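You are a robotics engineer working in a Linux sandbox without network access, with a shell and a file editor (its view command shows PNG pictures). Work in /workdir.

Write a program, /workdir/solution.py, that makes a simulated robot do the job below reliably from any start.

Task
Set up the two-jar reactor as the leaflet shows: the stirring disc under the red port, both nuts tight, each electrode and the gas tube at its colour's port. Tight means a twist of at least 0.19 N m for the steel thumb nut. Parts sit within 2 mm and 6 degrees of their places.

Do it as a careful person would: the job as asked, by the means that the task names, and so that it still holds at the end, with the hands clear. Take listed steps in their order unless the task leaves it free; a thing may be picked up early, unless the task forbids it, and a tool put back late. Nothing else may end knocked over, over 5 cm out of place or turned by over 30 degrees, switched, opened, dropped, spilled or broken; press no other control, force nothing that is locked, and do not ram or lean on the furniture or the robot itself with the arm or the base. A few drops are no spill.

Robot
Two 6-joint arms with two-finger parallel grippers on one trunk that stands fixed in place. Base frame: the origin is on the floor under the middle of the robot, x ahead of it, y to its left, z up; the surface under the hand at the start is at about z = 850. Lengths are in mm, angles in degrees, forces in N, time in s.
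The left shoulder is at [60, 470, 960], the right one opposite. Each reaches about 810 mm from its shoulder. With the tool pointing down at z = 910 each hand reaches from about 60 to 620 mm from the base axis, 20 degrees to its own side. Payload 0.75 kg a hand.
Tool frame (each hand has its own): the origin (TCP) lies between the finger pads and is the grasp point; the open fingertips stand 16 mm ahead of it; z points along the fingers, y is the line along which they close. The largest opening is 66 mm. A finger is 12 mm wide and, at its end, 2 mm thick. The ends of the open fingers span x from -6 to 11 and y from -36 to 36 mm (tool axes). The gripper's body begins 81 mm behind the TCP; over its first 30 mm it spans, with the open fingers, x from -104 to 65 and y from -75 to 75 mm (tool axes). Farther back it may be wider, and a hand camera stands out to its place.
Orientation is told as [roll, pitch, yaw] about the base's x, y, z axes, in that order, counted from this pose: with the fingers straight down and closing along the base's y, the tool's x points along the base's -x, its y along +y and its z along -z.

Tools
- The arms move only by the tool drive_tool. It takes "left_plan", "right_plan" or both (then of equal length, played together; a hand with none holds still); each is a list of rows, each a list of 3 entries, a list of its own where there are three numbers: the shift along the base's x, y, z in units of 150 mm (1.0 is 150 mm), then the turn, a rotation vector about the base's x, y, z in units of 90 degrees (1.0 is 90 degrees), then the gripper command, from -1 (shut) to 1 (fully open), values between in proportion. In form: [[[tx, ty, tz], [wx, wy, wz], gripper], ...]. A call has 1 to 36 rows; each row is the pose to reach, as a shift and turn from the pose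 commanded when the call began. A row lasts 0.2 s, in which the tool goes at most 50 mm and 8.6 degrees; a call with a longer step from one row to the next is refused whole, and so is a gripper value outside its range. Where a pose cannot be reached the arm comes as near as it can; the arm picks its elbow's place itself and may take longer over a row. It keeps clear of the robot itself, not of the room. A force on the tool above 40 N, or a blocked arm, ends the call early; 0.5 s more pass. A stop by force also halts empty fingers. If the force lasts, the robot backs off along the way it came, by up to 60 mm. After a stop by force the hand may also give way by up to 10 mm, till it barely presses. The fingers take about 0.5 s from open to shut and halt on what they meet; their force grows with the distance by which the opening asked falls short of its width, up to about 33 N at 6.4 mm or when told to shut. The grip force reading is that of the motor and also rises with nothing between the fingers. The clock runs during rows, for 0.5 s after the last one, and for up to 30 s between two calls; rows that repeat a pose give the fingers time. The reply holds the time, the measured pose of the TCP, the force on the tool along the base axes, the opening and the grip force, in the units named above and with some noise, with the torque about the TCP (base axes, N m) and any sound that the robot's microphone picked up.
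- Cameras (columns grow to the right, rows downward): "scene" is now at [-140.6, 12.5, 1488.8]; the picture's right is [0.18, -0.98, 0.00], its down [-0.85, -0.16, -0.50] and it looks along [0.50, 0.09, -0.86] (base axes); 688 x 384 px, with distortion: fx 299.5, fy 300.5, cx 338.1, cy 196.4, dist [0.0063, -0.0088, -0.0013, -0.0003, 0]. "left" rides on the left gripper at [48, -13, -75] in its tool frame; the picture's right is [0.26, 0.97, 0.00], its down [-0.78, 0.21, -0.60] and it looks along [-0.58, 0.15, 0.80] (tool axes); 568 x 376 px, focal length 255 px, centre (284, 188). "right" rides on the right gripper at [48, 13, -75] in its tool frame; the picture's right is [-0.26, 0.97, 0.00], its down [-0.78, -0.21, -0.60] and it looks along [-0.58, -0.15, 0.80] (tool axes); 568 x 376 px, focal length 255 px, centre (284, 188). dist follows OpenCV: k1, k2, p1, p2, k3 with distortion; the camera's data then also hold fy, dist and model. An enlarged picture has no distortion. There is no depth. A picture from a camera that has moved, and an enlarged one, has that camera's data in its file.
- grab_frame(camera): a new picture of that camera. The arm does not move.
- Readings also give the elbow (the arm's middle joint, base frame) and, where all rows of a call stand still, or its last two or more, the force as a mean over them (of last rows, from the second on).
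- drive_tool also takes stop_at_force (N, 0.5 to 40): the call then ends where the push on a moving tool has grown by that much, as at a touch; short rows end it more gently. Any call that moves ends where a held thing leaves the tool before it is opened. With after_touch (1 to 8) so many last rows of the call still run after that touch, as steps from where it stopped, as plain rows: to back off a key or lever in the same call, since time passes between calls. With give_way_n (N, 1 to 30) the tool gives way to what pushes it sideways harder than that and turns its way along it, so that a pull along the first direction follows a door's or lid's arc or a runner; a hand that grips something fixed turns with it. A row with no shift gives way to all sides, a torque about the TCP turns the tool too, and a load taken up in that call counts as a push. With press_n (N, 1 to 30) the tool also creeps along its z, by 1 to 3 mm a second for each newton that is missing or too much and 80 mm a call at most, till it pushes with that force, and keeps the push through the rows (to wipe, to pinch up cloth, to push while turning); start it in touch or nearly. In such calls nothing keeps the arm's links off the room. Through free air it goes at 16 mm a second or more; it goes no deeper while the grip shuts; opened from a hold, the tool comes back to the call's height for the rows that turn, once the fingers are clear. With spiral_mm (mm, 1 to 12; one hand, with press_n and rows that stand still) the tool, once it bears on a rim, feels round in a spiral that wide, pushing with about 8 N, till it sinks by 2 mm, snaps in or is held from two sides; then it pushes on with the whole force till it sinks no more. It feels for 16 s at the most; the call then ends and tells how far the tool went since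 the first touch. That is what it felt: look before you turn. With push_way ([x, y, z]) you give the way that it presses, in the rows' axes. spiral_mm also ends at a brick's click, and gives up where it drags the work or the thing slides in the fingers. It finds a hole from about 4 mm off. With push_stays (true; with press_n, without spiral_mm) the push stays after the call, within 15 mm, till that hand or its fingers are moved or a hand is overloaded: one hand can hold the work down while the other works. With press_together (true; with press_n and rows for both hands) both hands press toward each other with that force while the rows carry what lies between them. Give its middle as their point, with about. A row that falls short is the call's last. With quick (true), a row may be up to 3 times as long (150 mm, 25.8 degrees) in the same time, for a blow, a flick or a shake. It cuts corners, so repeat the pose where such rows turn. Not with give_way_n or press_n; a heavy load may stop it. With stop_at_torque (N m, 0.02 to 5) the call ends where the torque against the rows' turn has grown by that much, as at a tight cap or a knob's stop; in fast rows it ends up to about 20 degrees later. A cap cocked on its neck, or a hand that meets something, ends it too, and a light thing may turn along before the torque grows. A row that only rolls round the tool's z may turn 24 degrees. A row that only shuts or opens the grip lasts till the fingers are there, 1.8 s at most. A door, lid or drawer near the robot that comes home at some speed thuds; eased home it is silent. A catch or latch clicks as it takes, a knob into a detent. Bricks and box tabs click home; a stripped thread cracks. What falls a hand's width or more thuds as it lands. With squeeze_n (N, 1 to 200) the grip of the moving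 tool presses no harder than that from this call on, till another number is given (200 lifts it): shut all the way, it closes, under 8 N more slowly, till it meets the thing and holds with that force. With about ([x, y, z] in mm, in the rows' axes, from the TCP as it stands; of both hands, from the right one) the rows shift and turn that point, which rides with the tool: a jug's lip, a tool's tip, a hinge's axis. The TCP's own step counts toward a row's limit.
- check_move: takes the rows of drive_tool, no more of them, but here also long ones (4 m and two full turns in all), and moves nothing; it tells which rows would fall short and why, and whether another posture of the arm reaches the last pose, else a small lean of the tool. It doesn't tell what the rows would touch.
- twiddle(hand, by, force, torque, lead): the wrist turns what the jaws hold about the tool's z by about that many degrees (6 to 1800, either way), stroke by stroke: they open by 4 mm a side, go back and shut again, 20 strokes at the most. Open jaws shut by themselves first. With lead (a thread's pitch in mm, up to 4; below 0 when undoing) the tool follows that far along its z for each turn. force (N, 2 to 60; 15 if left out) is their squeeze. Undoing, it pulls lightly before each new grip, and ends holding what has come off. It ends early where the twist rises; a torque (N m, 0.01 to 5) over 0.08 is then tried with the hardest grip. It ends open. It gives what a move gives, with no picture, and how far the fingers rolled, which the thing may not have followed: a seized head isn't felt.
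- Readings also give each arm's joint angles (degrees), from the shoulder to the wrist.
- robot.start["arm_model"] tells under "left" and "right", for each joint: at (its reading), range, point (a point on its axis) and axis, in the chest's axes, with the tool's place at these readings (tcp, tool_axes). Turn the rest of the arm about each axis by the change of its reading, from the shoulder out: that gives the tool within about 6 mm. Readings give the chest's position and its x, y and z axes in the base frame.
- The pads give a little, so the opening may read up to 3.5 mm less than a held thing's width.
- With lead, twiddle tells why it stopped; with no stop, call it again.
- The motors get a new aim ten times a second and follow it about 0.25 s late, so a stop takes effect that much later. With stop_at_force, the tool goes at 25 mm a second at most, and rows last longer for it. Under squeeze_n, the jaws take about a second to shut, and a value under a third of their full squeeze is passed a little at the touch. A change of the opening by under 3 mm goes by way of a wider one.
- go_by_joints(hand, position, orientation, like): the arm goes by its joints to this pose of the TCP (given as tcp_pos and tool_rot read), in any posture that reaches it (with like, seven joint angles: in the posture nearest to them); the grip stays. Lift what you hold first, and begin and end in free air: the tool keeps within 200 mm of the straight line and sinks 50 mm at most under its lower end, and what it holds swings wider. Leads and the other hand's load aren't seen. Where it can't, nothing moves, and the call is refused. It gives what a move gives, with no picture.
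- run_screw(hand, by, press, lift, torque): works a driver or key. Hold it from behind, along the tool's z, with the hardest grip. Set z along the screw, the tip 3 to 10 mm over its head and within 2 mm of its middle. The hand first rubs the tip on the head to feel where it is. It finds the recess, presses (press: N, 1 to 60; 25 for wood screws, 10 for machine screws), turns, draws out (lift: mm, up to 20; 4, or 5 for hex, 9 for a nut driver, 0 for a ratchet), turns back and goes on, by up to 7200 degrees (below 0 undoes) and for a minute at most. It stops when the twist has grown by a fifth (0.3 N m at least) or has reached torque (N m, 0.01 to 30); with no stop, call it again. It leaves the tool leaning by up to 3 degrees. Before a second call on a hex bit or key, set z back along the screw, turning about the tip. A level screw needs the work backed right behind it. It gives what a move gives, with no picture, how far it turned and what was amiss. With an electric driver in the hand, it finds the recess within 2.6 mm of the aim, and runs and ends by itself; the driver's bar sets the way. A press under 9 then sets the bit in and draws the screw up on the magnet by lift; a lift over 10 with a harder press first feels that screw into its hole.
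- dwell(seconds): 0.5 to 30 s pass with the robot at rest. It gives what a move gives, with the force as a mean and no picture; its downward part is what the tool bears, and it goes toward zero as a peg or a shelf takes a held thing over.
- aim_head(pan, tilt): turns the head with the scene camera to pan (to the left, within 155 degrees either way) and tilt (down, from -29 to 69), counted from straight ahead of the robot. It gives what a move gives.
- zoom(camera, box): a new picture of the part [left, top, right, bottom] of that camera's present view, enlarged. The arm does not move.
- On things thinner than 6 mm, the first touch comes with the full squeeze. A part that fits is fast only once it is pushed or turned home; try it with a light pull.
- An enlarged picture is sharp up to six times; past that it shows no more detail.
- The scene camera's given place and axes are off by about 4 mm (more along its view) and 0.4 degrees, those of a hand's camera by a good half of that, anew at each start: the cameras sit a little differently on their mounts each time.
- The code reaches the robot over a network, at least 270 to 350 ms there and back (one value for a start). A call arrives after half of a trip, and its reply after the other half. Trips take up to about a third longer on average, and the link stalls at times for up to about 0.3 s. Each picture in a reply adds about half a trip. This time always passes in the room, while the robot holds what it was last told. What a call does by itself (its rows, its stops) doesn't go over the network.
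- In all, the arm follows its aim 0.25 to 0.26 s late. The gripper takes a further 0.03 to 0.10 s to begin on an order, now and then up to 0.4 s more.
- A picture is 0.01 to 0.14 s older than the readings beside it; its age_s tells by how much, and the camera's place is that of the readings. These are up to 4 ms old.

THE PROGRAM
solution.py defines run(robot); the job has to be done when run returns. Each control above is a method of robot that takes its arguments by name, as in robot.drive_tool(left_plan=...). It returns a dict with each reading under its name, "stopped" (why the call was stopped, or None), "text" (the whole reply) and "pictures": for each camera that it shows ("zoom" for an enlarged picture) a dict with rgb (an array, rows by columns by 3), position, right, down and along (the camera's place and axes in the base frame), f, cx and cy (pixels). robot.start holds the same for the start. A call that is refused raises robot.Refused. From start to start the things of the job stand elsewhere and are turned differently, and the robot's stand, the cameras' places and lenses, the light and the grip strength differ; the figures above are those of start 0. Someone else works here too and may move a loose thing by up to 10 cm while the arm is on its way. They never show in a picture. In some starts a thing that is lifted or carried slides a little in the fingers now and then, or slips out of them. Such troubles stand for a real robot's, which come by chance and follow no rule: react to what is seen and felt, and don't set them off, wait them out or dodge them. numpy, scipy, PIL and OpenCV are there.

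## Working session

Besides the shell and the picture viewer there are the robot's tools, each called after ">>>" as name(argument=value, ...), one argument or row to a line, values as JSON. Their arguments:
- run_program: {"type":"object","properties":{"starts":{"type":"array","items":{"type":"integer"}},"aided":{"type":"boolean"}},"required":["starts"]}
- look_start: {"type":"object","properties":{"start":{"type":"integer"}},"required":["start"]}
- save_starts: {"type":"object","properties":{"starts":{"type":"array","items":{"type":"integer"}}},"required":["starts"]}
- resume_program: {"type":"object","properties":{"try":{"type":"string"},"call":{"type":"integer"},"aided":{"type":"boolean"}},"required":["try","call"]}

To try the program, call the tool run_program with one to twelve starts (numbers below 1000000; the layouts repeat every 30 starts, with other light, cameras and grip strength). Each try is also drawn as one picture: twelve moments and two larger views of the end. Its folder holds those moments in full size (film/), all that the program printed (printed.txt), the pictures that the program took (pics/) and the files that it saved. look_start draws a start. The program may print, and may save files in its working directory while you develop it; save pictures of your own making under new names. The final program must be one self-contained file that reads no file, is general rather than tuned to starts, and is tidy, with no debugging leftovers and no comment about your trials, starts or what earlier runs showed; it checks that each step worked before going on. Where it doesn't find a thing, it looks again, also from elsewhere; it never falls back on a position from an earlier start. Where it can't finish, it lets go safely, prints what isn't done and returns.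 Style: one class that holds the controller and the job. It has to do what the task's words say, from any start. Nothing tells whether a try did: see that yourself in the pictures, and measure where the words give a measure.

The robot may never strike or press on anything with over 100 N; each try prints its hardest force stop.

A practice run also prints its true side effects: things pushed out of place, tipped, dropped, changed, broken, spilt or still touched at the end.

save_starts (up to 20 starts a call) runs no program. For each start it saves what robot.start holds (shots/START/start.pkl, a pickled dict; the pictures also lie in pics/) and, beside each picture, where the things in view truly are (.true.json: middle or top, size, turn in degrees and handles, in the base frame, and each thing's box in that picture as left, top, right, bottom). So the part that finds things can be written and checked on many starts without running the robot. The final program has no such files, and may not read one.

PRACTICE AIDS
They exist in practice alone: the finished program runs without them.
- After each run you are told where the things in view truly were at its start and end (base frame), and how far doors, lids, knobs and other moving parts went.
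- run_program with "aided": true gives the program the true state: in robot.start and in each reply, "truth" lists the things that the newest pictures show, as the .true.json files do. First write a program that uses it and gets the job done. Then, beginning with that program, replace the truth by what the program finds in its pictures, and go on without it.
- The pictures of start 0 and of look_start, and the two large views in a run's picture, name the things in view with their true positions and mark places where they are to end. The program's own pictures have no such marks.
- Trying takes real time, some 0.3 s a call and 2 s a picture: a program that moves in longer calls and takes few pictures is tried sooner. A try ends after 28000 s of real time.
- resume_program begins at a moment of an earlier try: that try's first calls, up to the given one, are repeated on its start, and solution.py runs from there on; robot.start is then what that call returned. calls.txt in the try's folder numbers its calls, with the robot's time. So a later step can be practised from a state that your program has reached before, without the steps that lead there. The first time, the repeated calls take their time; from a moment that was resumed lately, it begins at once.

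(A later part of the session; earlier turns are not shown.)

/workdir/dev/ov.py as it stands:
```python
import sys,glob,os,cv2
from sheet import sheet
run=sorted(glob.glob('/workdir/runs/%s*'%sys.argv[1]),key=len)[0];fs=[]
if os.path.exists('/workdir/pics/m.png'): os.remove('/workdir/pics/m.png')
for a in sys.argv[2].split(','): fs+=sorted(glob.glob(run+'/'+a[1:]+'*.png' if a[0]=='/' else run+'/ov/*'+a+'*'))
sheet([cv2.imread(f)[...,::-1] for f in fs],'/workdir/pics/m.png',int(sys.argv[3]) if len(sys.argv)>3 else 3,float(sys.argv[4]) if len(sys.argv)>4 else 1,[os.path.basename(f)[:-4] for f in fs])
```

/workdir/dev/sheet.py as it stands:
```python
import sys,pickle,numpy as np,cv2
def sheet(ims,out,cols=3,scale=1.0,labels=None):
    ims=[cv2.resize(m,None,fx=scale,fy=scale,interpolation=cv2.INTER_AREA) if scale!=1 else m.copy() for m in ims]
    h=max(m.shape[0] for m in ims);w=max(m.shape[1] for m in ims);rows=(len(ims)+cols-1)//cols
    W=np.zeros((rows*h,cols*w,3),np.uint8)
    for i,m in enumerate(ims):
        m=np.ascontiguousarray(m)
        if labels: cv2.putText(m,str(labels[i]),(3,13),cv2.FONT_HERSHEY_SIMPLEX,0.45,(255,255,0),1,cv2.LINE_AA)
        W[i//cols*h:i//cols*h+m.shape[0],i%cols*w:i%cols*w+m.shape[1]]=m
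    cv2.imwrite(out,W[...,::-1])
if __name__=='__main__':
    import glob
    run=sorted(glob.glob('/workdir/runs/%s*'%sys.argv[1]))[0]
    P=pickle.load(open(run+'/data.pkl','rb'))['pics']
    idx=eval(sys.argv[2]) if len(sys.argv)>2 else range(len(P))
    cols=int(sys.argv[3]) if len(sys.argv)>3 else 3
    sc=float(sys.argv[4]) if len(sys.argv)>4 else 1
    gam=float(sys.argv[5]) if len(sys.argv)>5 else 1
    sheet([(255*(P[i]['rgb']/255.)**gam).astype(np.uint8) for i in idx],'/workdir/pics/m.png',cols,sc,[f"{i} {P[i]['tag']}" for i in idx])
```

View /workdir/pics/m.png

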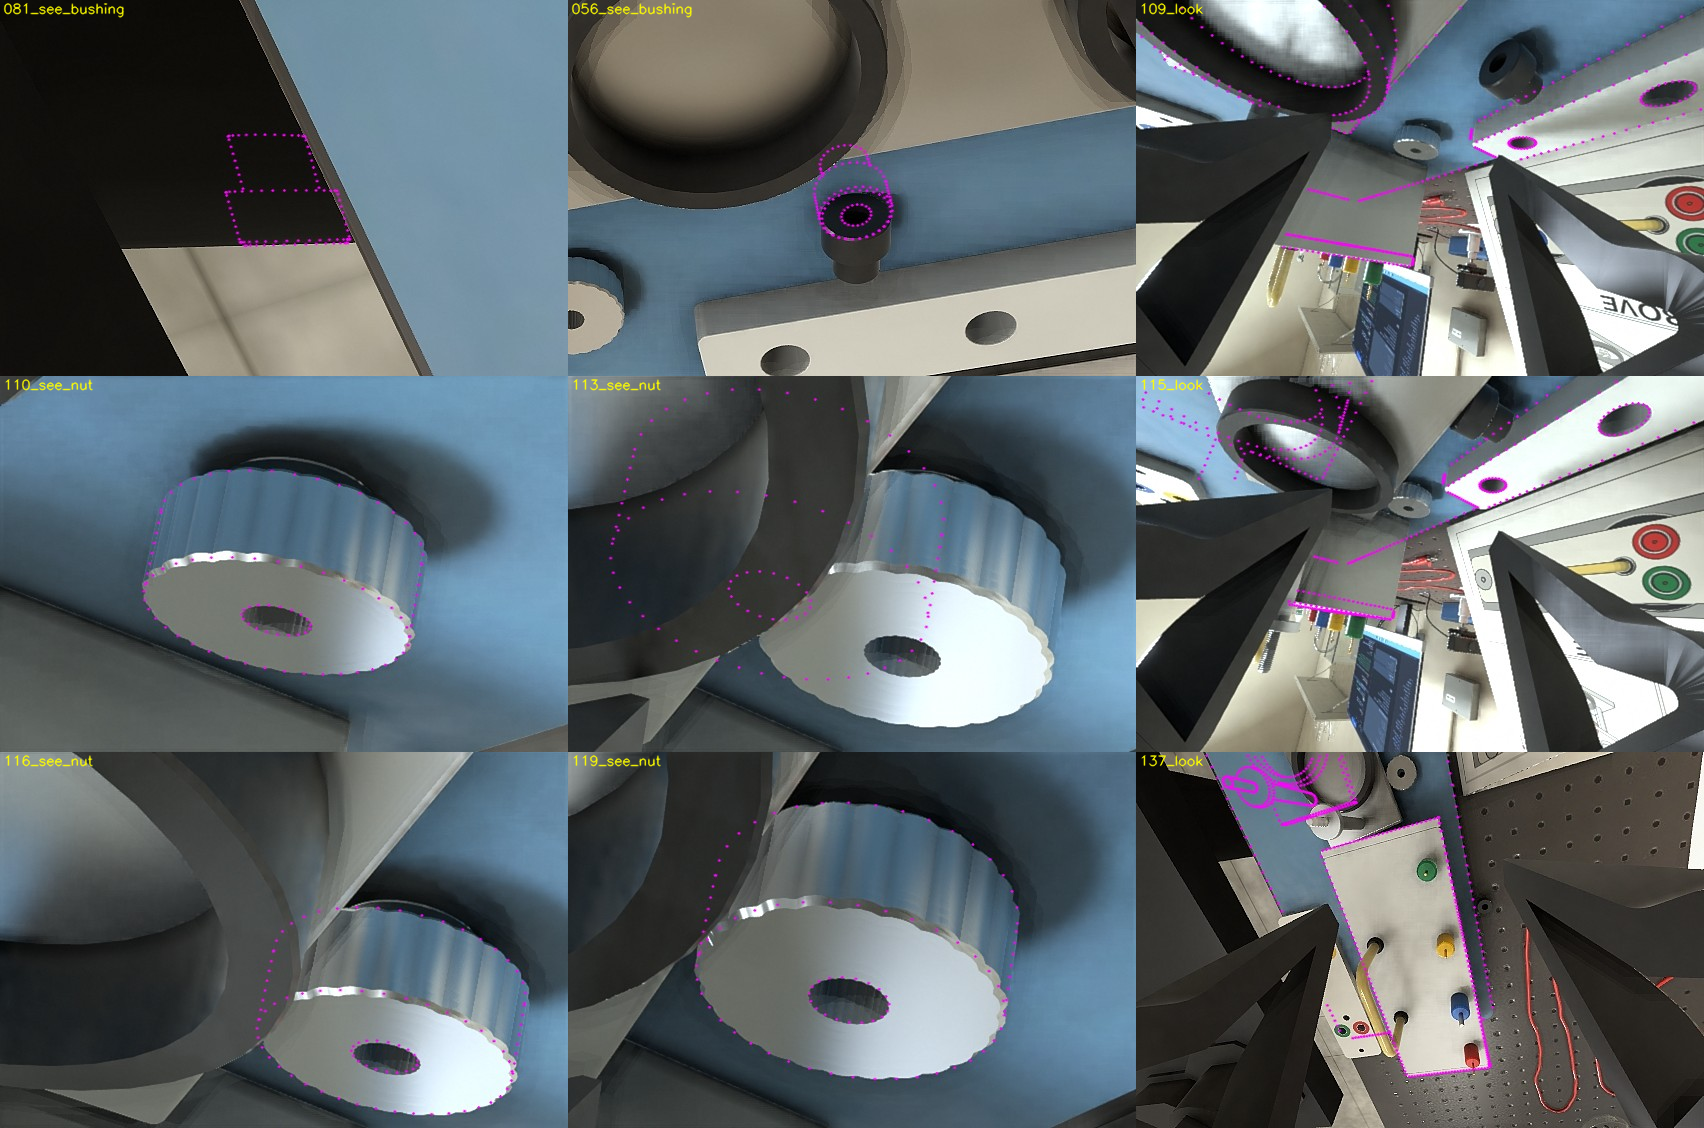

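```bash
cd /workdir; grep -n "plan bridge" keep/041_start55/log.txt; awk '/plan bridge/{f=1} f' keep/041_start55/log.txt | cut -c1-200 | head -70; cat keep/041_start55/printed.txt
```

```text
517:900 1563s plan bridge right 30 4.00 [37.2 -264.5 14.8 0.0 -0.2 0.2] [0.0 0.0 40.0 0.0 0.0 0.0] 0
900 1563s plan bridge right 30 4.00 [37.2 -264.5 14.8 0.0 -0.2 0.2] [0.0 0.0 40.0 0.0 0.0 0.0] 0
902 1568s look r sc 0.77 n 1045 [-0.1 -0.2 0.2 0.1 0.0 -0.0]
903 1568s see_bridge sc 0.78 n 84 [-0.2 -0.2 -0.0 0.0 -0.2 -0.2] True [37.2 -264.6 14.8 0.1 -0.4 -0.0] 0.48
906 1573s see_bridge sc 0.74 n 78 [-0.0 -0.5 -0.2 -0.0 0.1 -0.3] True [37.0 -265.2 14.6 0.0 -0.3 -0.3] 0.48
911 1584s grip [-0.4 -1.1 -0.6 0.3 0.1 0.0] 6.30
912 1587s checkpoint
913 1591s trouble the bridge slipped out of the fingers
918 1601s slid sc 0.80 n 575 [0.1 0.0 -0.0 -0.0 0.0 0.0] sc 0.82 n 581 [0.3 0.1 -0.0 0.0 0.0 0.1]
920 1612s look r sc 0.76 n 1008 [0.1 -0.6 0.1 -0.0 -0.1 -0.1]
921 1612s see_bridge sc 0.45 n 174 [-5.3 -0.2 -0.0 0.0 -0.0 -5.8] True [-53.3 100.5 5.0 138.0 90.0 48.2] 0.32
921 1612s trouble there is no way to take the bridge
923 1619s slid sc 0.81 n 553 [0.1 0.0 -0.0 -0.0 0.0 0.0] sc 0.82 n 559 [0.3 0.1 -0.0 0.0 0.0 0.1]
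923 1619s trouble there is no way to take the bridge
924 1619s slid sc 0.81 n 553 [0.1 0.0 -0.0 -0.0 0.0 0.0] sc 0.82 n 559 [0.3 0.1 -0.0 0.0 0.0 0.1]
924 1619s trouble there is no way to take the bridge
925 1619s slid sc 0.81 n 553 [0.1 0.0 -0.0 -0.0 0.0 0.0] sc 0.82 n 559 [0.3 0.1 -0.0 0.0 0.0 0.1]
925 1619s trouble there is no way to take the bridge
926 1619s slid sc 0.80 n 553 [0.1 0.0 -0.0 -0.0 0.0 0.0] sc 0.82 n 559 [0.3 0.1 -0.0 0.0 0.0 0.1]
A nut is tightened with 0.29 N m.
A nut is tightened with 0.31 N m.
Mishap: the bridge slipped out of the fingers.
Mishap: there is no way to take the bridge.
Mishap: there is no way to take the bridge.
Mishap: there is no way to take the bridge.
Mishap: there is no way to take the bridge.
Stopped: 5 attempts have failed.
Not done: bridge
1618s 202 pics cpu 76
```

```bash
cd /workdir; ls runs | tail -20; grep -h "see_bushing" runs/041*/log.txt runs/040*/log.txt | grep True | awk '{print $5}' | sort -n | uniq -c | tr '\n' ';'; echo; grep -h "see_bushing" runs/041*/log.txt runs/040*/log.txt | grep False | awk '$5>0.55{print $5}' | sort -n | uniq -c| tr '\n' ';'; for r in 76 52 67; do echo == $r; cat keep/041_start$r/printed.txt; done
```

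```text
039_start28
039_start29
039_start40
039_start43
040_start22
040_start25
040_start40
040_start43
041_start51
041_start52
041_start54
041_start55
041_start60
041_start62
041_start63
041_start65
041_start67
041_start70
041_start73
041_start76
      1 0.64;      1 0.67;      1 0.76;      1 0.77;      1 0.78;      1 0.79;      1 0.80;      3 0.81;      3 0.83;      3 0.84;      6 0.85;      5 0.86;     10 0.87;     11 0.88;      6 0.89;     12 0.90;     13 0.91;     19 0.92;     10 0.93;     10 0.94;     12 0.95;      5 0.96;      3 0.97;      1 0.98;
      2 0.56;      1 0.58;      1 0.59;      1 0.60;      2 0.61;      1 0.63;      3 0.65;      1 0.67;      1 0.68;== 76
A nut is tightened with 0.28 N m.
Mishap: the fingers missed the nut on its stud.
A nut is tightened with 0.29 N m.
All steps of the leaflet are done.
1850s 212 pics cpu 76
== 52
Mishap: the lid does not sit right.
A nut is tightened with 0.30 N m.
A nut is tightened with 0.28 N m.
All steps of the leaflet are done.
1990s 232 pics cpu 86
== 67
Mishap: the jar slipped out of the fingers.
Mishap: the disc slipped out of the fingers.
A nut is tightened with 0.30 N m.
A nut is tightened with 0.29 N m.
All steps of the leaflet are done.
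1646s 201 pics cpu 86
```

```bash
cd /workdir; grep -H "see_bushing" runs/041*/log.txt runs/040*/log.txt | grep True | awk '$5<0.8' | cut -c1-220; sed -n 909,921p keep/041_start55/calls.log | cut -c1-330; cd dev; python3 ov.py 041_start55 906,918,920,921 2 1.4; ls ../keep/041_start55/film
```

```text
runs/041_start60/log.txt:692 1193s see_bushing sc 0.77 n 112 [0.0 -0.0 0.0 -0.0 -0.1 0.0] True [172.1 -156.0 -6.0 -0.0 -0.1 0.0] 0.44
runs/041_start60/log.txt:698 1202s see_bushing sc 0.76 n 106 [0.0 0.0 -0.0 0.1 -0.0 0.0] True [171.8 -156.4 -6.0 0.2 -0.1 0.0] 0.44
runs/041_start62/log.txt:81 105s see_bushing sc 0.67 n 129 [0.4 -0.2 -0.0 -0.1 0.0 -3.4] True [-94.9 -148.5 2.0 -1.5 89.9 -104.9] 0.52
runs/041_start62/log.txt:417 815s see_bushing sc 0.64 n 127 [-9.5 -4.3 -0.1 -0.0 0.0 -3.5] True [-88.0 87.3 1.9 8.5 90.0 -155.0] 0.44
runs/041_start63/log.txt:52 65s see_bushing sc 0.78 n 130 [-0.2 1.5 -0.0 0.1 -0.1 0.0] True [149.9 -212.5 -6.0 0.1 -0.1 0.0] 0.42
runs/041_start73/log.txt:19 21s see_bushing sc 0.79 n 130 [12.5 4.6 0.4 0.0 -0.1 -0.0] True [112.5 164.6 0.4 0.0 -0.1 -0.0] 0.41
909 1580.3 drive_tool {'right_plan': 5} None | right joints allow a turn about the tool's z of: [250.0, -90.0]
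910 1582.2 drive_tool {'right_plan': 5} None | right joints allow a turn about the tool's z of: [250.0, -90.0]
911 1583.6 drive_tool {'right_plan': 2} None | right joints allow a turn about the tool's z of: [250.0, -90.0]
912 1586.7 drive_tool {'right_plan': 11} None | right joints allow a turn about the tool's z of: [240.0, -100.0]
913 1591.4 drive_tool {'right_plan': 18} stopped in row 18 (right hand): the held thing left the tool; the commanded pose is now the measured one | right joints allow a turn about the tool's z of: [210.0, -140.0] / heard: thud / stopped in row 18 (right hand): the held thing left the tool; the commanded pose is now the measured 
914 1592.7 drive_tool {'right_plan': 2} None | right joints allow a turn about the tool's z of: [210.0, -140.0]
915 1594.3 drive_tool {'right_plan': 2} None | right joints allow a turn about the tool's z of: [210.0, -140.0]
916 1596.1 drive_tool {'right_plan': 5} None | right joints allow a turn about the tool's z of: [210.0, -140.0]
917 1600.7 drive_tool {'right_plan': 18} None | right joints allow a turn about the tool's z of: [170.0, -170.0]
918 1600.7 zoom {'camera': 'scene', 'box': [0, 0, 688, 384]} None | 0.96 times; it has an f, cx and cy of its own
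919 1612.3 drive_tool {'right_plan': 17} None | right joints allow a turn about the tool's z of: [200.0, -140.0]
920 1612.3 grab_frame {'camera': 'right'} None | taken
921 1612.3 zoom {'camera': 'right', 'box': [247.98159487882302, 270.77389121045303, 386.18891988459677, 362.26324720019056]} None | 4.11 times; it has an f, cx and cy of its own
00_0s.png
01_52s.png
02_107s.png
03_151s.png
04_238s.png
05_373s.png
06_578s.png
07_752s.png
08_926s.png
09_1084s.png
10_1335s.png
11_1622s.png
```

View /workdir/pics/m.png

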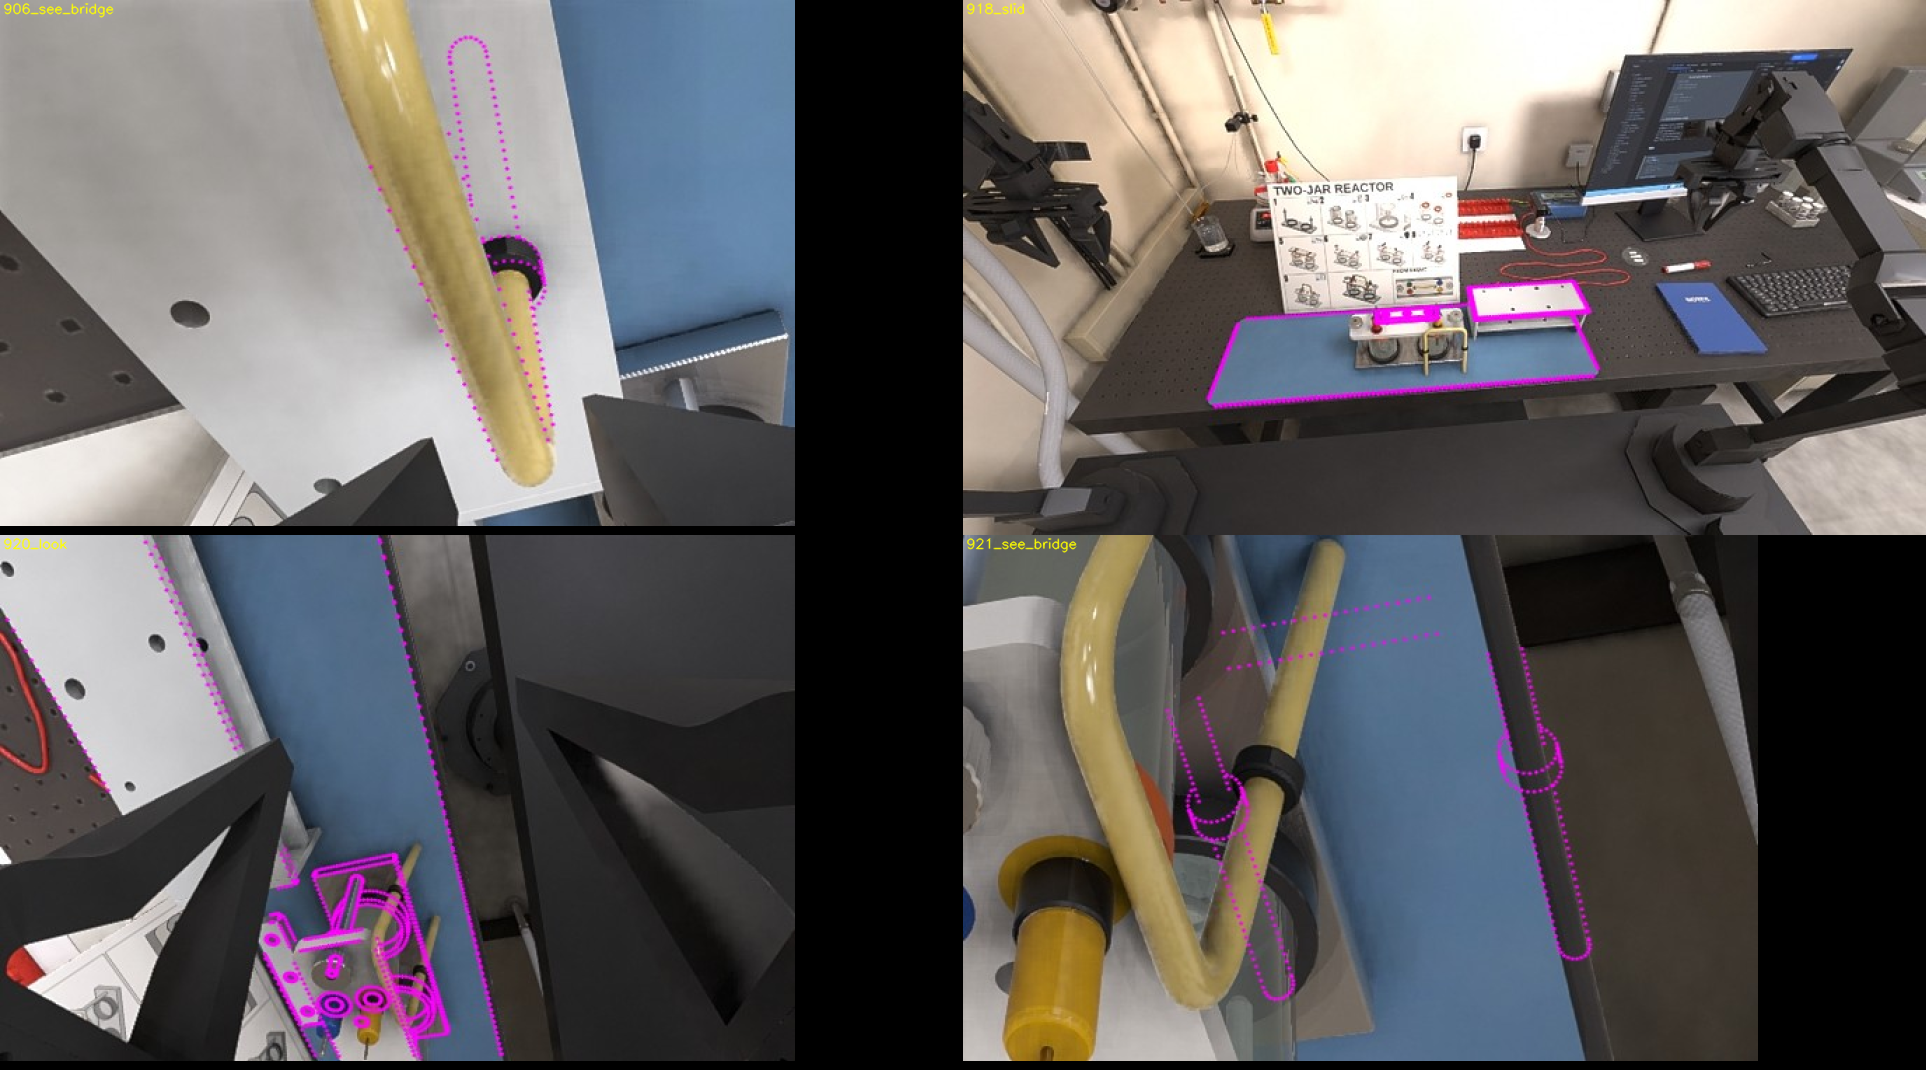

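```bash
cd /workdir; n=$(grep -n trouble keep/041_start76/log.txt | head -1 | cut -d: -f1); sed -n "$((n-42)),$((n+30))p" keep/041_start76/log.txt | cut -c1-200
```

```text
523 880s down [-0.7 0.8 14.0 -0.2 0.1 0.2] 8.08 [-1.6 1.3 -1.1]
524 882s down [0.2 -0.2 14.6 -0.5 -0.1 0.2] 11.54 [-0.2 1.3 -0.1]
525 882s down [1.0 -1.4 15.0 -0.8 -0.4 -0.2] 15.45 [-0.3 0.7 1.4]
526 884s stall 15.01
527 884s held sc 0.65 n 76 [0.0 -0.0 -0.0 -0.0 -0.0 0.0] sc 0.69 n 78 [-0.4 0.6 0.6 0.6 0.1 0.0]
528 886s down [1.6 -0.0 6.6 -0.2 0.1 -0.3] 0 [3.1 -4.9 0.3]
529 887s down [1.6 0.4 5.0 -0.5 0.0 0.1] 0 [4.5 -4.6 2.0]
530 888s down [2.1 0.7 5.1 -0.4 -0.1 0.2] 2.28 [3.8 -4.1 1.9]
531 889s down [2.1 0.5 5.0 -0.5 -0.3 0.4] 4.39 [3.6 -3.3 4.1]
532 890s down [2.0 0.5 5.1 -0.9 -0.5 0.3] 6.64 [3.8 -3.5 3.4]
536 896s stall 5.07
537 896s held sc 0.70 n 76 [-0.0 0.1 0.0 0.1 0.1 -0.0] sc 0.69 n 77 [-0.1 0.1 0.1 0.1 0.1 -0.0]
538 898s down [-1.0 -1.3 12.0 0.0 -0.1 -0.1] 0 [0.5 0.1 1.5]
539 899s down [0.2 0.6 7.6 0.2 -0.0 -0.1] 0 [0.5 -1.8 1.2]
540 900s down [0.6 0.7 7.2 0.2 0.0 0.2] 1.79 [0.2 0.2 1.2]
541 901s down [0.4 0.7 5.5 0.2 0.0 0.3] 0 [0.4 -1.5 1.0]
542 902s down [0.4 0.5 5.0 0.2 -0.1 -0.2] 1.70 [-2.2 3.4 3.2]
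543 903s down [0.4 0.2 4.7 0.1 -0.1 -0.2] 3.62 [-1.4 1.2 7.6]
544 904s down [0.5 -0.1 4.3 0.0 -0.1 0.3] 5.42 [-1.3 1.2 8.6]
545 905s down [-0.0 0.5 -0.0 0.2 0.0 0.2] 0 [-3.1 4.0 11.6]
550 912s look l sc 0.87 n 519 [-0.1 -0.4 -0.1 0.0 -0.0 0.0]
551 912s host sc 0.94 n 277 [0.3 -0.1 0.1 -0.0 -0.0 0.4]
551 912s sits_nut sc 0.63 n 93 [0.1 0.4 -0.8 -0.2 0.2 0.0]
553 915s look l sc 0.88 n 467 [-0.1 0.2 -0.1 0.0 0.0 0.0]
554 915s host sc 0.97 n 245 [0.3 0.0 0.1 -0.0 -0.0 0.4]
554 915s sits_nut sc 0.59 n 93 [-0.1 0.5 -0.3 -0.4 0.1 0.0]
557 920s screw left 4.00 6.17
557 920s checkpoint
560 925s back [0.9 0.2 1.8 0.6 0.6 -0.0] 0.01
566 935s gripped [0.3 -0.1 1.4 -0.4 -0.2 0.1] 24.70 [4.8 -5.8 4.5]
568 941s turned 279.64 5.39 [0.9 -0.2 8.6] -0.00 [4.7 -5.5 3.3] 
571 948s back [-1.3 -1.5 7.0 -0.1 -0.2 -0.6] 0.01
575 954s gripped [0.1 -0.4 1.1 -0.3 -0.1 -0.1] 25.10 [-0.2 -0.4 -2.0]
577 960s turned 279.62 4.62 [0.4 -0.1 8.0] 0.01 [0.0 -1.8 -0.2] 
580 966s back [-2.6 -2.7 9.7 -0.2 -0.4 -0.8] 0.02
589 982s gripped [-0.2 0.3 -2.7 -0.1 -0.1 0.3] 25.30 [2.7 -4.1 -1.0]
591 987s turned 279.58 3.84 [-7.2 -0.9 3.9] 0.04 [-5.9 5.6 -6.9] 
594 994s back [3.1 -2.0 8.0 -0.2 -0.6 -0.1] -0.00
599 1002s gripped [-5.7 -0.8 -1.1 0.3 0.1 -0.7] 24.70 [0.9 -3.0 5.8]
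601 1008s turned 279.67 3.06 [-5.8 -1.2 3.7] 0.03 [-2.4 2.0 -4.7] 
604 1014s back [9.7 3.9 7.6 -0.3 -0.6 1.1] -0.03
610 1025s gripped [3.4 2.1 -0.6 0.2 -0.1 0.4] 21.50 [-1.4 6.2 -1.9]
610 1025s trouble the fingers missed the nut on its stud
612 1031s slid sc 0.59 n 747 [0.1 0.0 0.0 -0.0 -0.0 0.0] sc 0.61 n 747 [0.2 0.0 0.0 0.0 -0.0 0.0]
614 1036s look l sc 0.47 n 519 [0.1 -0.0 0.0 -0.0 -0.0 0.0]
615 1036s host sc 0.09 n 324 [-0.5 -1.4 -0.0 0.0 -0.0 0.0]
615 1036s host sc 0.80 n 431 [2.8 -15.0 0.3 0.0 -0.0 10.2]
615 1036s sits_nut sc 0.66 n 94 [0.0 -0.1 0.4 0.3 0.3 0.0]
618 1042s screw left 8.00 3.79
618 1042s checkpoint
621 1046s back [-0.0 1.0 -1.5 1.0 0.9 -0.0] -0.04
629 1060s gripped [-0.8 -0.4 -0.8 -0.2 0.0 -0.1] 25.60 [1.6 -2.4 3.1]
631 1064s turned 154.46 3.37 [1.0 0.6 5.2] 0.02 [0.1 -1.1 -0.2] 
634 1069s back [-3.7 -4.1 8.2 -0.3 -0.5 -0.9] -0.00
640 1080s gripped [-0.6 -0.0 -0.9 0.2 -0.0 0.1] 25.60 [1.2 -1.9 0.5]
642 1084s turned 154.94 2.94 [1.0 1.1 2.4] 0.04 [2.8 -2.4 -2.7] 
645 1090s back [-0.8 -1.9 11.1 -0.2 -0.5 -0.3] -0.02
648 1094s gripped [-0.3 0.4 0.7 -0.4 0.1 0.1] 25.50 [1.2 -0.8 -0.1]
650 1098s turned 154.72 2.51 [-1.0 0.6 4.9] 0.07 [-2.5 0.2 -2.7] 
653 1103s back [-0.6 -0.6 6.2 0.0 -0.1 -0.6] -0.01
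656 1108s gripped [-0.2 0.5 -0.2 -0.3 0.2 0.3] 25.10 [3.1 -5.0 1.5]
658 1112s turned 155.16 2.07 [-1.5 -0.2 2.8] 0.04 [3.2 -7.6 2.7] 
661 1118s back [0.5 -0.9 10.0 -0.1 -0.4 -0.4] 0.02
664 1123s gripped [0.6 0.6 -1.0 -0.2 0.2 0.2] 25.50 [2.0 -4.3 0.4]
666 1127s turned 155.19 1.64 [-2.0 -1.0 1.3] 0.02 [4.4 -7.9 1.6] 
669 1133s back [2.0 1.1 11.1 -0.1 -0.4 -0.1] -0.03
677 1147s gripped [-0.6 0.1 0.6 0.2 0.1 -0.2] 25.40 [2.6 -3.8 4.3]
679 1151s turned 155.09 1.21 [-1.7 -1.2 1.7] 0.06 [-0.2 -0.9 3.6] 
682 1156s back [-0.6 -1.7 2.7 0.5 -0.2 -0.1] 0.02
687 1165s gripped [-0.9 -0.1 2.3 -0.1 0.1 -0.1] 25.20 [-3.6 4.8 -2.7]
689 1171s turned 154.53 0.78 [-3.0 -1.0 4.9] 0.04 [1.1 -4.0 2.9] 
692 1176s back [3.7 -0.0 7.3 0.0 -0.3 0.0] 0.04
697 1185s gripped [-0.1 0.5 -0.8 -0.1 -0.0 0.0] 25.50 [3.5 -5.0 -0.2]
```

```bash
cd /workdir; n=$(grep -n trouble keep/041_start52/log.txt | head -1 | cut -d: -f1); sed -n "$((n-32)),$((n+36))p" keep/041_start52/log.txt | cut -c1-200; grep -h "Mishap" runs/*/printed.txt | sort | uniq -c | sort -rn | head -50
```

```text
304 545s down [0.4 1.0 9.3 -0.1 -0.2 0.0] 0 [1.0 0.4 0.3]
305 546s down [1.0 0.3 8.3 -0.2 -0.3 0.0] 1.22 [1.4 0.4 1.2]
306 547s down [0.7 0.2 6.1 -0.2 -0.3 0.2] 0 [0.7 -0.5 0.9]
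307 548s down [0.7 0.3 4.0 -0.2 -0.3 0.2] 0 [0.0 -1.6 0.7]
308 549s down [0.4 0.1 0.9 -0.4 -0.4 -0.3] 0 [0.9 -0.8 9.9]
309 550s down [0.3 -0.0 0.9 -0.6 -0.6 -0.3] 2.22 [0.1 -0.2 11.5]
314 556s look l sc 0.86 n 460 [0.2 0.1 0.0 0.0 -0.0 -0.0]
315 556s host sc 0.76 n 480 [-0.0 0.1 0.1 0.0 0.0 -0.1]
315 556s sits_collar sc 0.80 n 176 [1.0 0.1 -0.3 -0.3 0.3 0.0]
315 556s plan lid right 35 15.27 [-63.5 -268.4 0.2 -0.0 -0.1 -2.2] [0.0 0.0 92.0 0.0 0.0 0.0] 0
318 567s look r sc 0.59 n 976 [0.9 0.1 0.1 0.0 0.1 -0.2]
319 567s see_lid sc 0.99 n 407 [0.5 1.4 0.5 0.0 0.1 0.3] True [-63.1 -267.0 0.8 0.0 -0.0 -1.9] 0.92
321 570s see_lid sc 0.93 n 288 [0.3 -0.1 0.1 -0.1 0.0 -0.0] True [-62.8 -267.1 0.9 -0.1 0.0 -1.9] 0.92
325 579s grip [-0.4 -0.3 0.2 0.2 -0.3 -0.1] 55.80
326 581s checkpoint
328 585s held sc 0.96 n 358 [0.1 -0.3 -0.1 -0.1 -0.1 -0.1] sc 0.96 n 358 [0.1 -0.3 -0.1 -0.1 -0.1 -0.1]
329 585s look r sc 0.65 n 170 [-0.3 1.1 -0.0 0.0 0.1 0.0]
330 585s host sc 0.50 n 214 [0.2 0.1 -0.0 0.0 0.0 -0.1]
336 600s down [0.7 0.8 30.2 0.3 -0.1 0.2] 0 [5.2 4.2 -2.1]
337 601s down [0.4 0.0 24.4 0.2 -0.0 0.1] 0 [4.8 6.3 -2.0]
338 602s down [0.4 -0.4 23.7 0.3 -0.0 -0.1] 1.51 [5.8 5.7 -1.6]
339 603s down [0.1 -0.3 20.4 0.2 0.1 -0.2] 0 [5.6 5.3 -1.9]
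340 604s down [0.3 0.1 20.4 0.4 -0.0 -0.1] 2.19 [4.5 5.5 -1.9]
341 606s down [-0.2 -0.7 17.3 0.3 -0.0 -0.2] 0 [3.8 6.2 -1.1]
342 608s down [-0.6 -0.9 6.4 0.4 -0.1 0.1] 0 [5.0 5.2 -2.9]
343 609s down [-0.1 0.5 5.2 0.9 -0.4 0.2] 6.16 [1.8 2.9 -2.2]
344 611s down [-0.1 0.4 0.8 1.3 -0.3 0.1] 0 [3.3 3.4 2.4]
345 612s down [0.3 0.5 0.8 1.4 -0.8 -0.2] 2.21 [3.5 3.6 1.9]
346 613s down [0.4 0.5 0.8 1.7 -1.1 -0.2] 4.42 [3.7 4.2 3.1]
351 619s look r sc 0.90 n 315 [-0.1 0.1 -0.1 -0.1 0.0 0.0]
352 619s host sc 0.45 n 106 [-4.3 -0.3 0.0 -0.0 0.0 0.2]
352 619s sits_lid sc 0.93 n 354 [3.4 0.1 1.1 -0.1 -0.0 -0.4]
352 619s trouble the lid does not sit right
354 625s slid sc 0.75 n 848 [0.0 -0.0 -0.0 -0.0 0.0 0.0] sc 0.75 n 847 [0.0 -0.0 -0.0 -0.0 0.0 0.0]
354 625s plan lid left 15 3.73 [-0.6 -0.1 93.1 -0.1 -0.0 -0.2] [0.0 0.0 92.0 0.0 0.0 0.0] 0
356 631s look l sc 0.83 n 535 [-0.1 -0.1 -0.2 -0.0 0.0 0.0]
357 631s see_lid sc 0.95 n 324 [0.4 0.2 0.1 0.1 0.0 0.0] True [-0.2 0.1 93.2 0.1 0.0 -0.2] 
359 634s see_lid sc 0.95 n 274 [0.2 0.0 0.1 -0.0 -0.0 -0.1] True [-0.0 0.1 93.3 0.1 0.0 -0.3] 
363 641s grip [-0.1 -0.3 -1.3 0.0 -0.1 0.1] 55.60
364 643s checkpoint
366 646s held sc 0.92 n 297 [0.0 -1.1 -0.1 0.1 -0.3 0.0] sc 0.91 n 297 [0.0 -1.2 -0.1 0.1 -0.3 -0.0]
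367 646s look l sc 0.49 n 581 [0.1 -0.2 0.1 -0.0 -0.1 -0.1]
368 646s host sc 0.52 n 536 [4.5 -0.3 0.2 0.0 -0.0 -0.3]
373 658s down [0.8 -0.3 29.0 -0.0 -0.0 0.0] 0 [1.3 -1.2 -1.3]
374 660s down [0.3 0.2 24.8 0.1 0.1 0.2] 0 [0.7 -1.2 -1.0]
375 661s down [0.7 0.1 23.0 0.1 0.1 0.2] 0 [1.8 -0.9 -1.9]
376 662s down [0.5 0.1 20.6 0.1 0.2 0.2] 0 [2.5 -1.3 0.9]
377 663s down [0.4 0.0 18.8 0.1 0.2 0.2] 0 [1.5 -1.0 1.7]
378 665s down [0.4 -0.2 11.9 -0.5 -0.3 0.0] 0 [1.6 -1.8 7.1]
379 667s down [0.6 -0.4 11.9 -1.3 -0.9 0.1] 11.93 [-0.4 2.2 13.5]
384 675s stall 11.87
385 675s held sc 0.87 n 293 [0.0 0.1 0.0 -3.8 0.0 0.2] sc 0.85 n 293 [0.0 0.1 0.0 -3.9 -0.0 0.2]
386 677s down [0.0 -0.7 18.7 -4.4 0.1 0.2] 0 [4.8 -4.8 -0.9]
387 679s down [0.2 -0.2 9.4 -4.6 -0.2 -0.0] 0 [5.0 -5.1 -0.8]
388 681s down [-0.3 0.2 1.2 -4.7 -0.5 0.0] 0 [4.7 -5.4 -0.1]
389 682s down [-0.3 0.2 1.2 -4.8 -0.7 0.1] 2.22 [1.8 -3.0 -1.9]
390 683s down [-0.3 0.1 1.4 -4.8 -0.7 -0.0] 4.64 [0.6 -0.7 -3.5]
395 689s look l sc 0.86 n 490 [0.0 -0.0 0.0 -0.0 -0.0 0.0]
396 689s host sc 0.64 n 112 [-0.8 -0.7 0.0 -0.0 0.0 -0.1]
396 689s sits_lid sc 1.00 n 289 [0.5 1.9 0.9 -0.0 0.1 -0.0]
396 689s plan nut left 15 1.07 [67.4 108.4 0.0 -0.0 0.0 0.0] [0.0 98.0 108.3 0.0 0.0 0.0] 0
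398 695s look l sc 0.68 n 1329 [-0.2 0.5 0.6 -0.1 0.0 -0.1]
399 695s see_nut sc 0.72 n 93 [0.1 -0.9 -0.0 0.0 -0.1 -0.0] True [67.5 107.5 -0.0 0.0 -0.0 -0.0] 0.60
402 699s see_nut sc 0.64 n 93 [0.4 -0.0 0.0 -0.0 0.0 0.0] True [67.9 107.5 0.0 -0.0 0.0 -0.0] 0.60
413 720s grip [0.3 -0.4 0.6 0.2 -0.4 0.1] 24.20
414 722s checkpoint
417 730s held sc 0.58 n 69 [0.8 0.1 1.3 -0.0 0.7 0.0] sc 0.64 n 69 [0.8 0.1 1.4 -0.2 1.9 0.0]
418 730s look l sc 0.65 n 388 [0.1 0.1 0.1 -0.0 0.0 -0.0]
419 730s host sc 0.82 n 400 [0.2 1.2 0.3 -0.0 -0.0 -0.1]
     16 Mishap: there is no way to take the nut.
     13 Mishap: the nut is not seen on its stud.
      8 Mishap: there is no way to take the bushing.
      8 Mishap: the bushing is not where it was.
      7 Mishap: the fingers missed the nut.
      6 Mishap: the nut has gone from under the hand.
      6 Mishap: the nut does not get tight.
      5 Mishap: there is no way to take the blue.
      5 Mishap: the nut is not seen in its place.
      5 Mishap: the jar is not where it was.
      5 Mishap: the jar has gone from under the hand.
      4 Mishap: there is no way to take the lid.
      4 Mishap: there is no way to take the bridge.
      4 Mishap: row 1 steps farther than a row can; nothing moved.
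      4 Mishap: no disc is found.
      4 Mishap: a lid is not found.
      3 Mishap: the right arm was stopped on its way.
      3 Mishap: the nut is not where it was.
      3 Mishap: the nut does not go in.
      3 Mishap: the jar does not go in.
      3 Mishap: the fingers missed the nut on its stud.
      3 Mishap: the disc slipped out of the fingers.
      3 Mishap: the bushing is not seen in its place.
      3 Mishap: the bushing has gone from under the hand.
      2 Mishap: the nut is not seen down on the lid.
      2 Mishap: the lid is not where it was.
      2 Mishap: the lid is not seen in its place.
      2 Mishap: the lid does not sit right.
      2 Mishap: the disc is not where it was.
      2 Mishap: the blue is not where it was.
      1 Mishap: the nut slipped out of the fingers.
      1 Mishap: the lid slipped out of the fingers.
      1 Mishap: the left arm was stopped on its way.
      1 Mishap: the jar slipped out of the fingers.
      1 Mishap: the jar does not sit right.
      1 Mishap: the fingers missed the bushing.
      1 Mishap: the disc is not seen in its place.
      1 Mishap: the collar is not where it was.
      1 Mishap: the collar is not seen in its place.
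      1 Mishap: the bushing is not seen in the hand.
      1 Mishap: the bushing does not go in.
      1 Mishap: the bridge slipped out of the fingers.
      1 Mishap: the blue slipped out of the fingers.
      1 Mishap: the blue is not seen in the hand.
```

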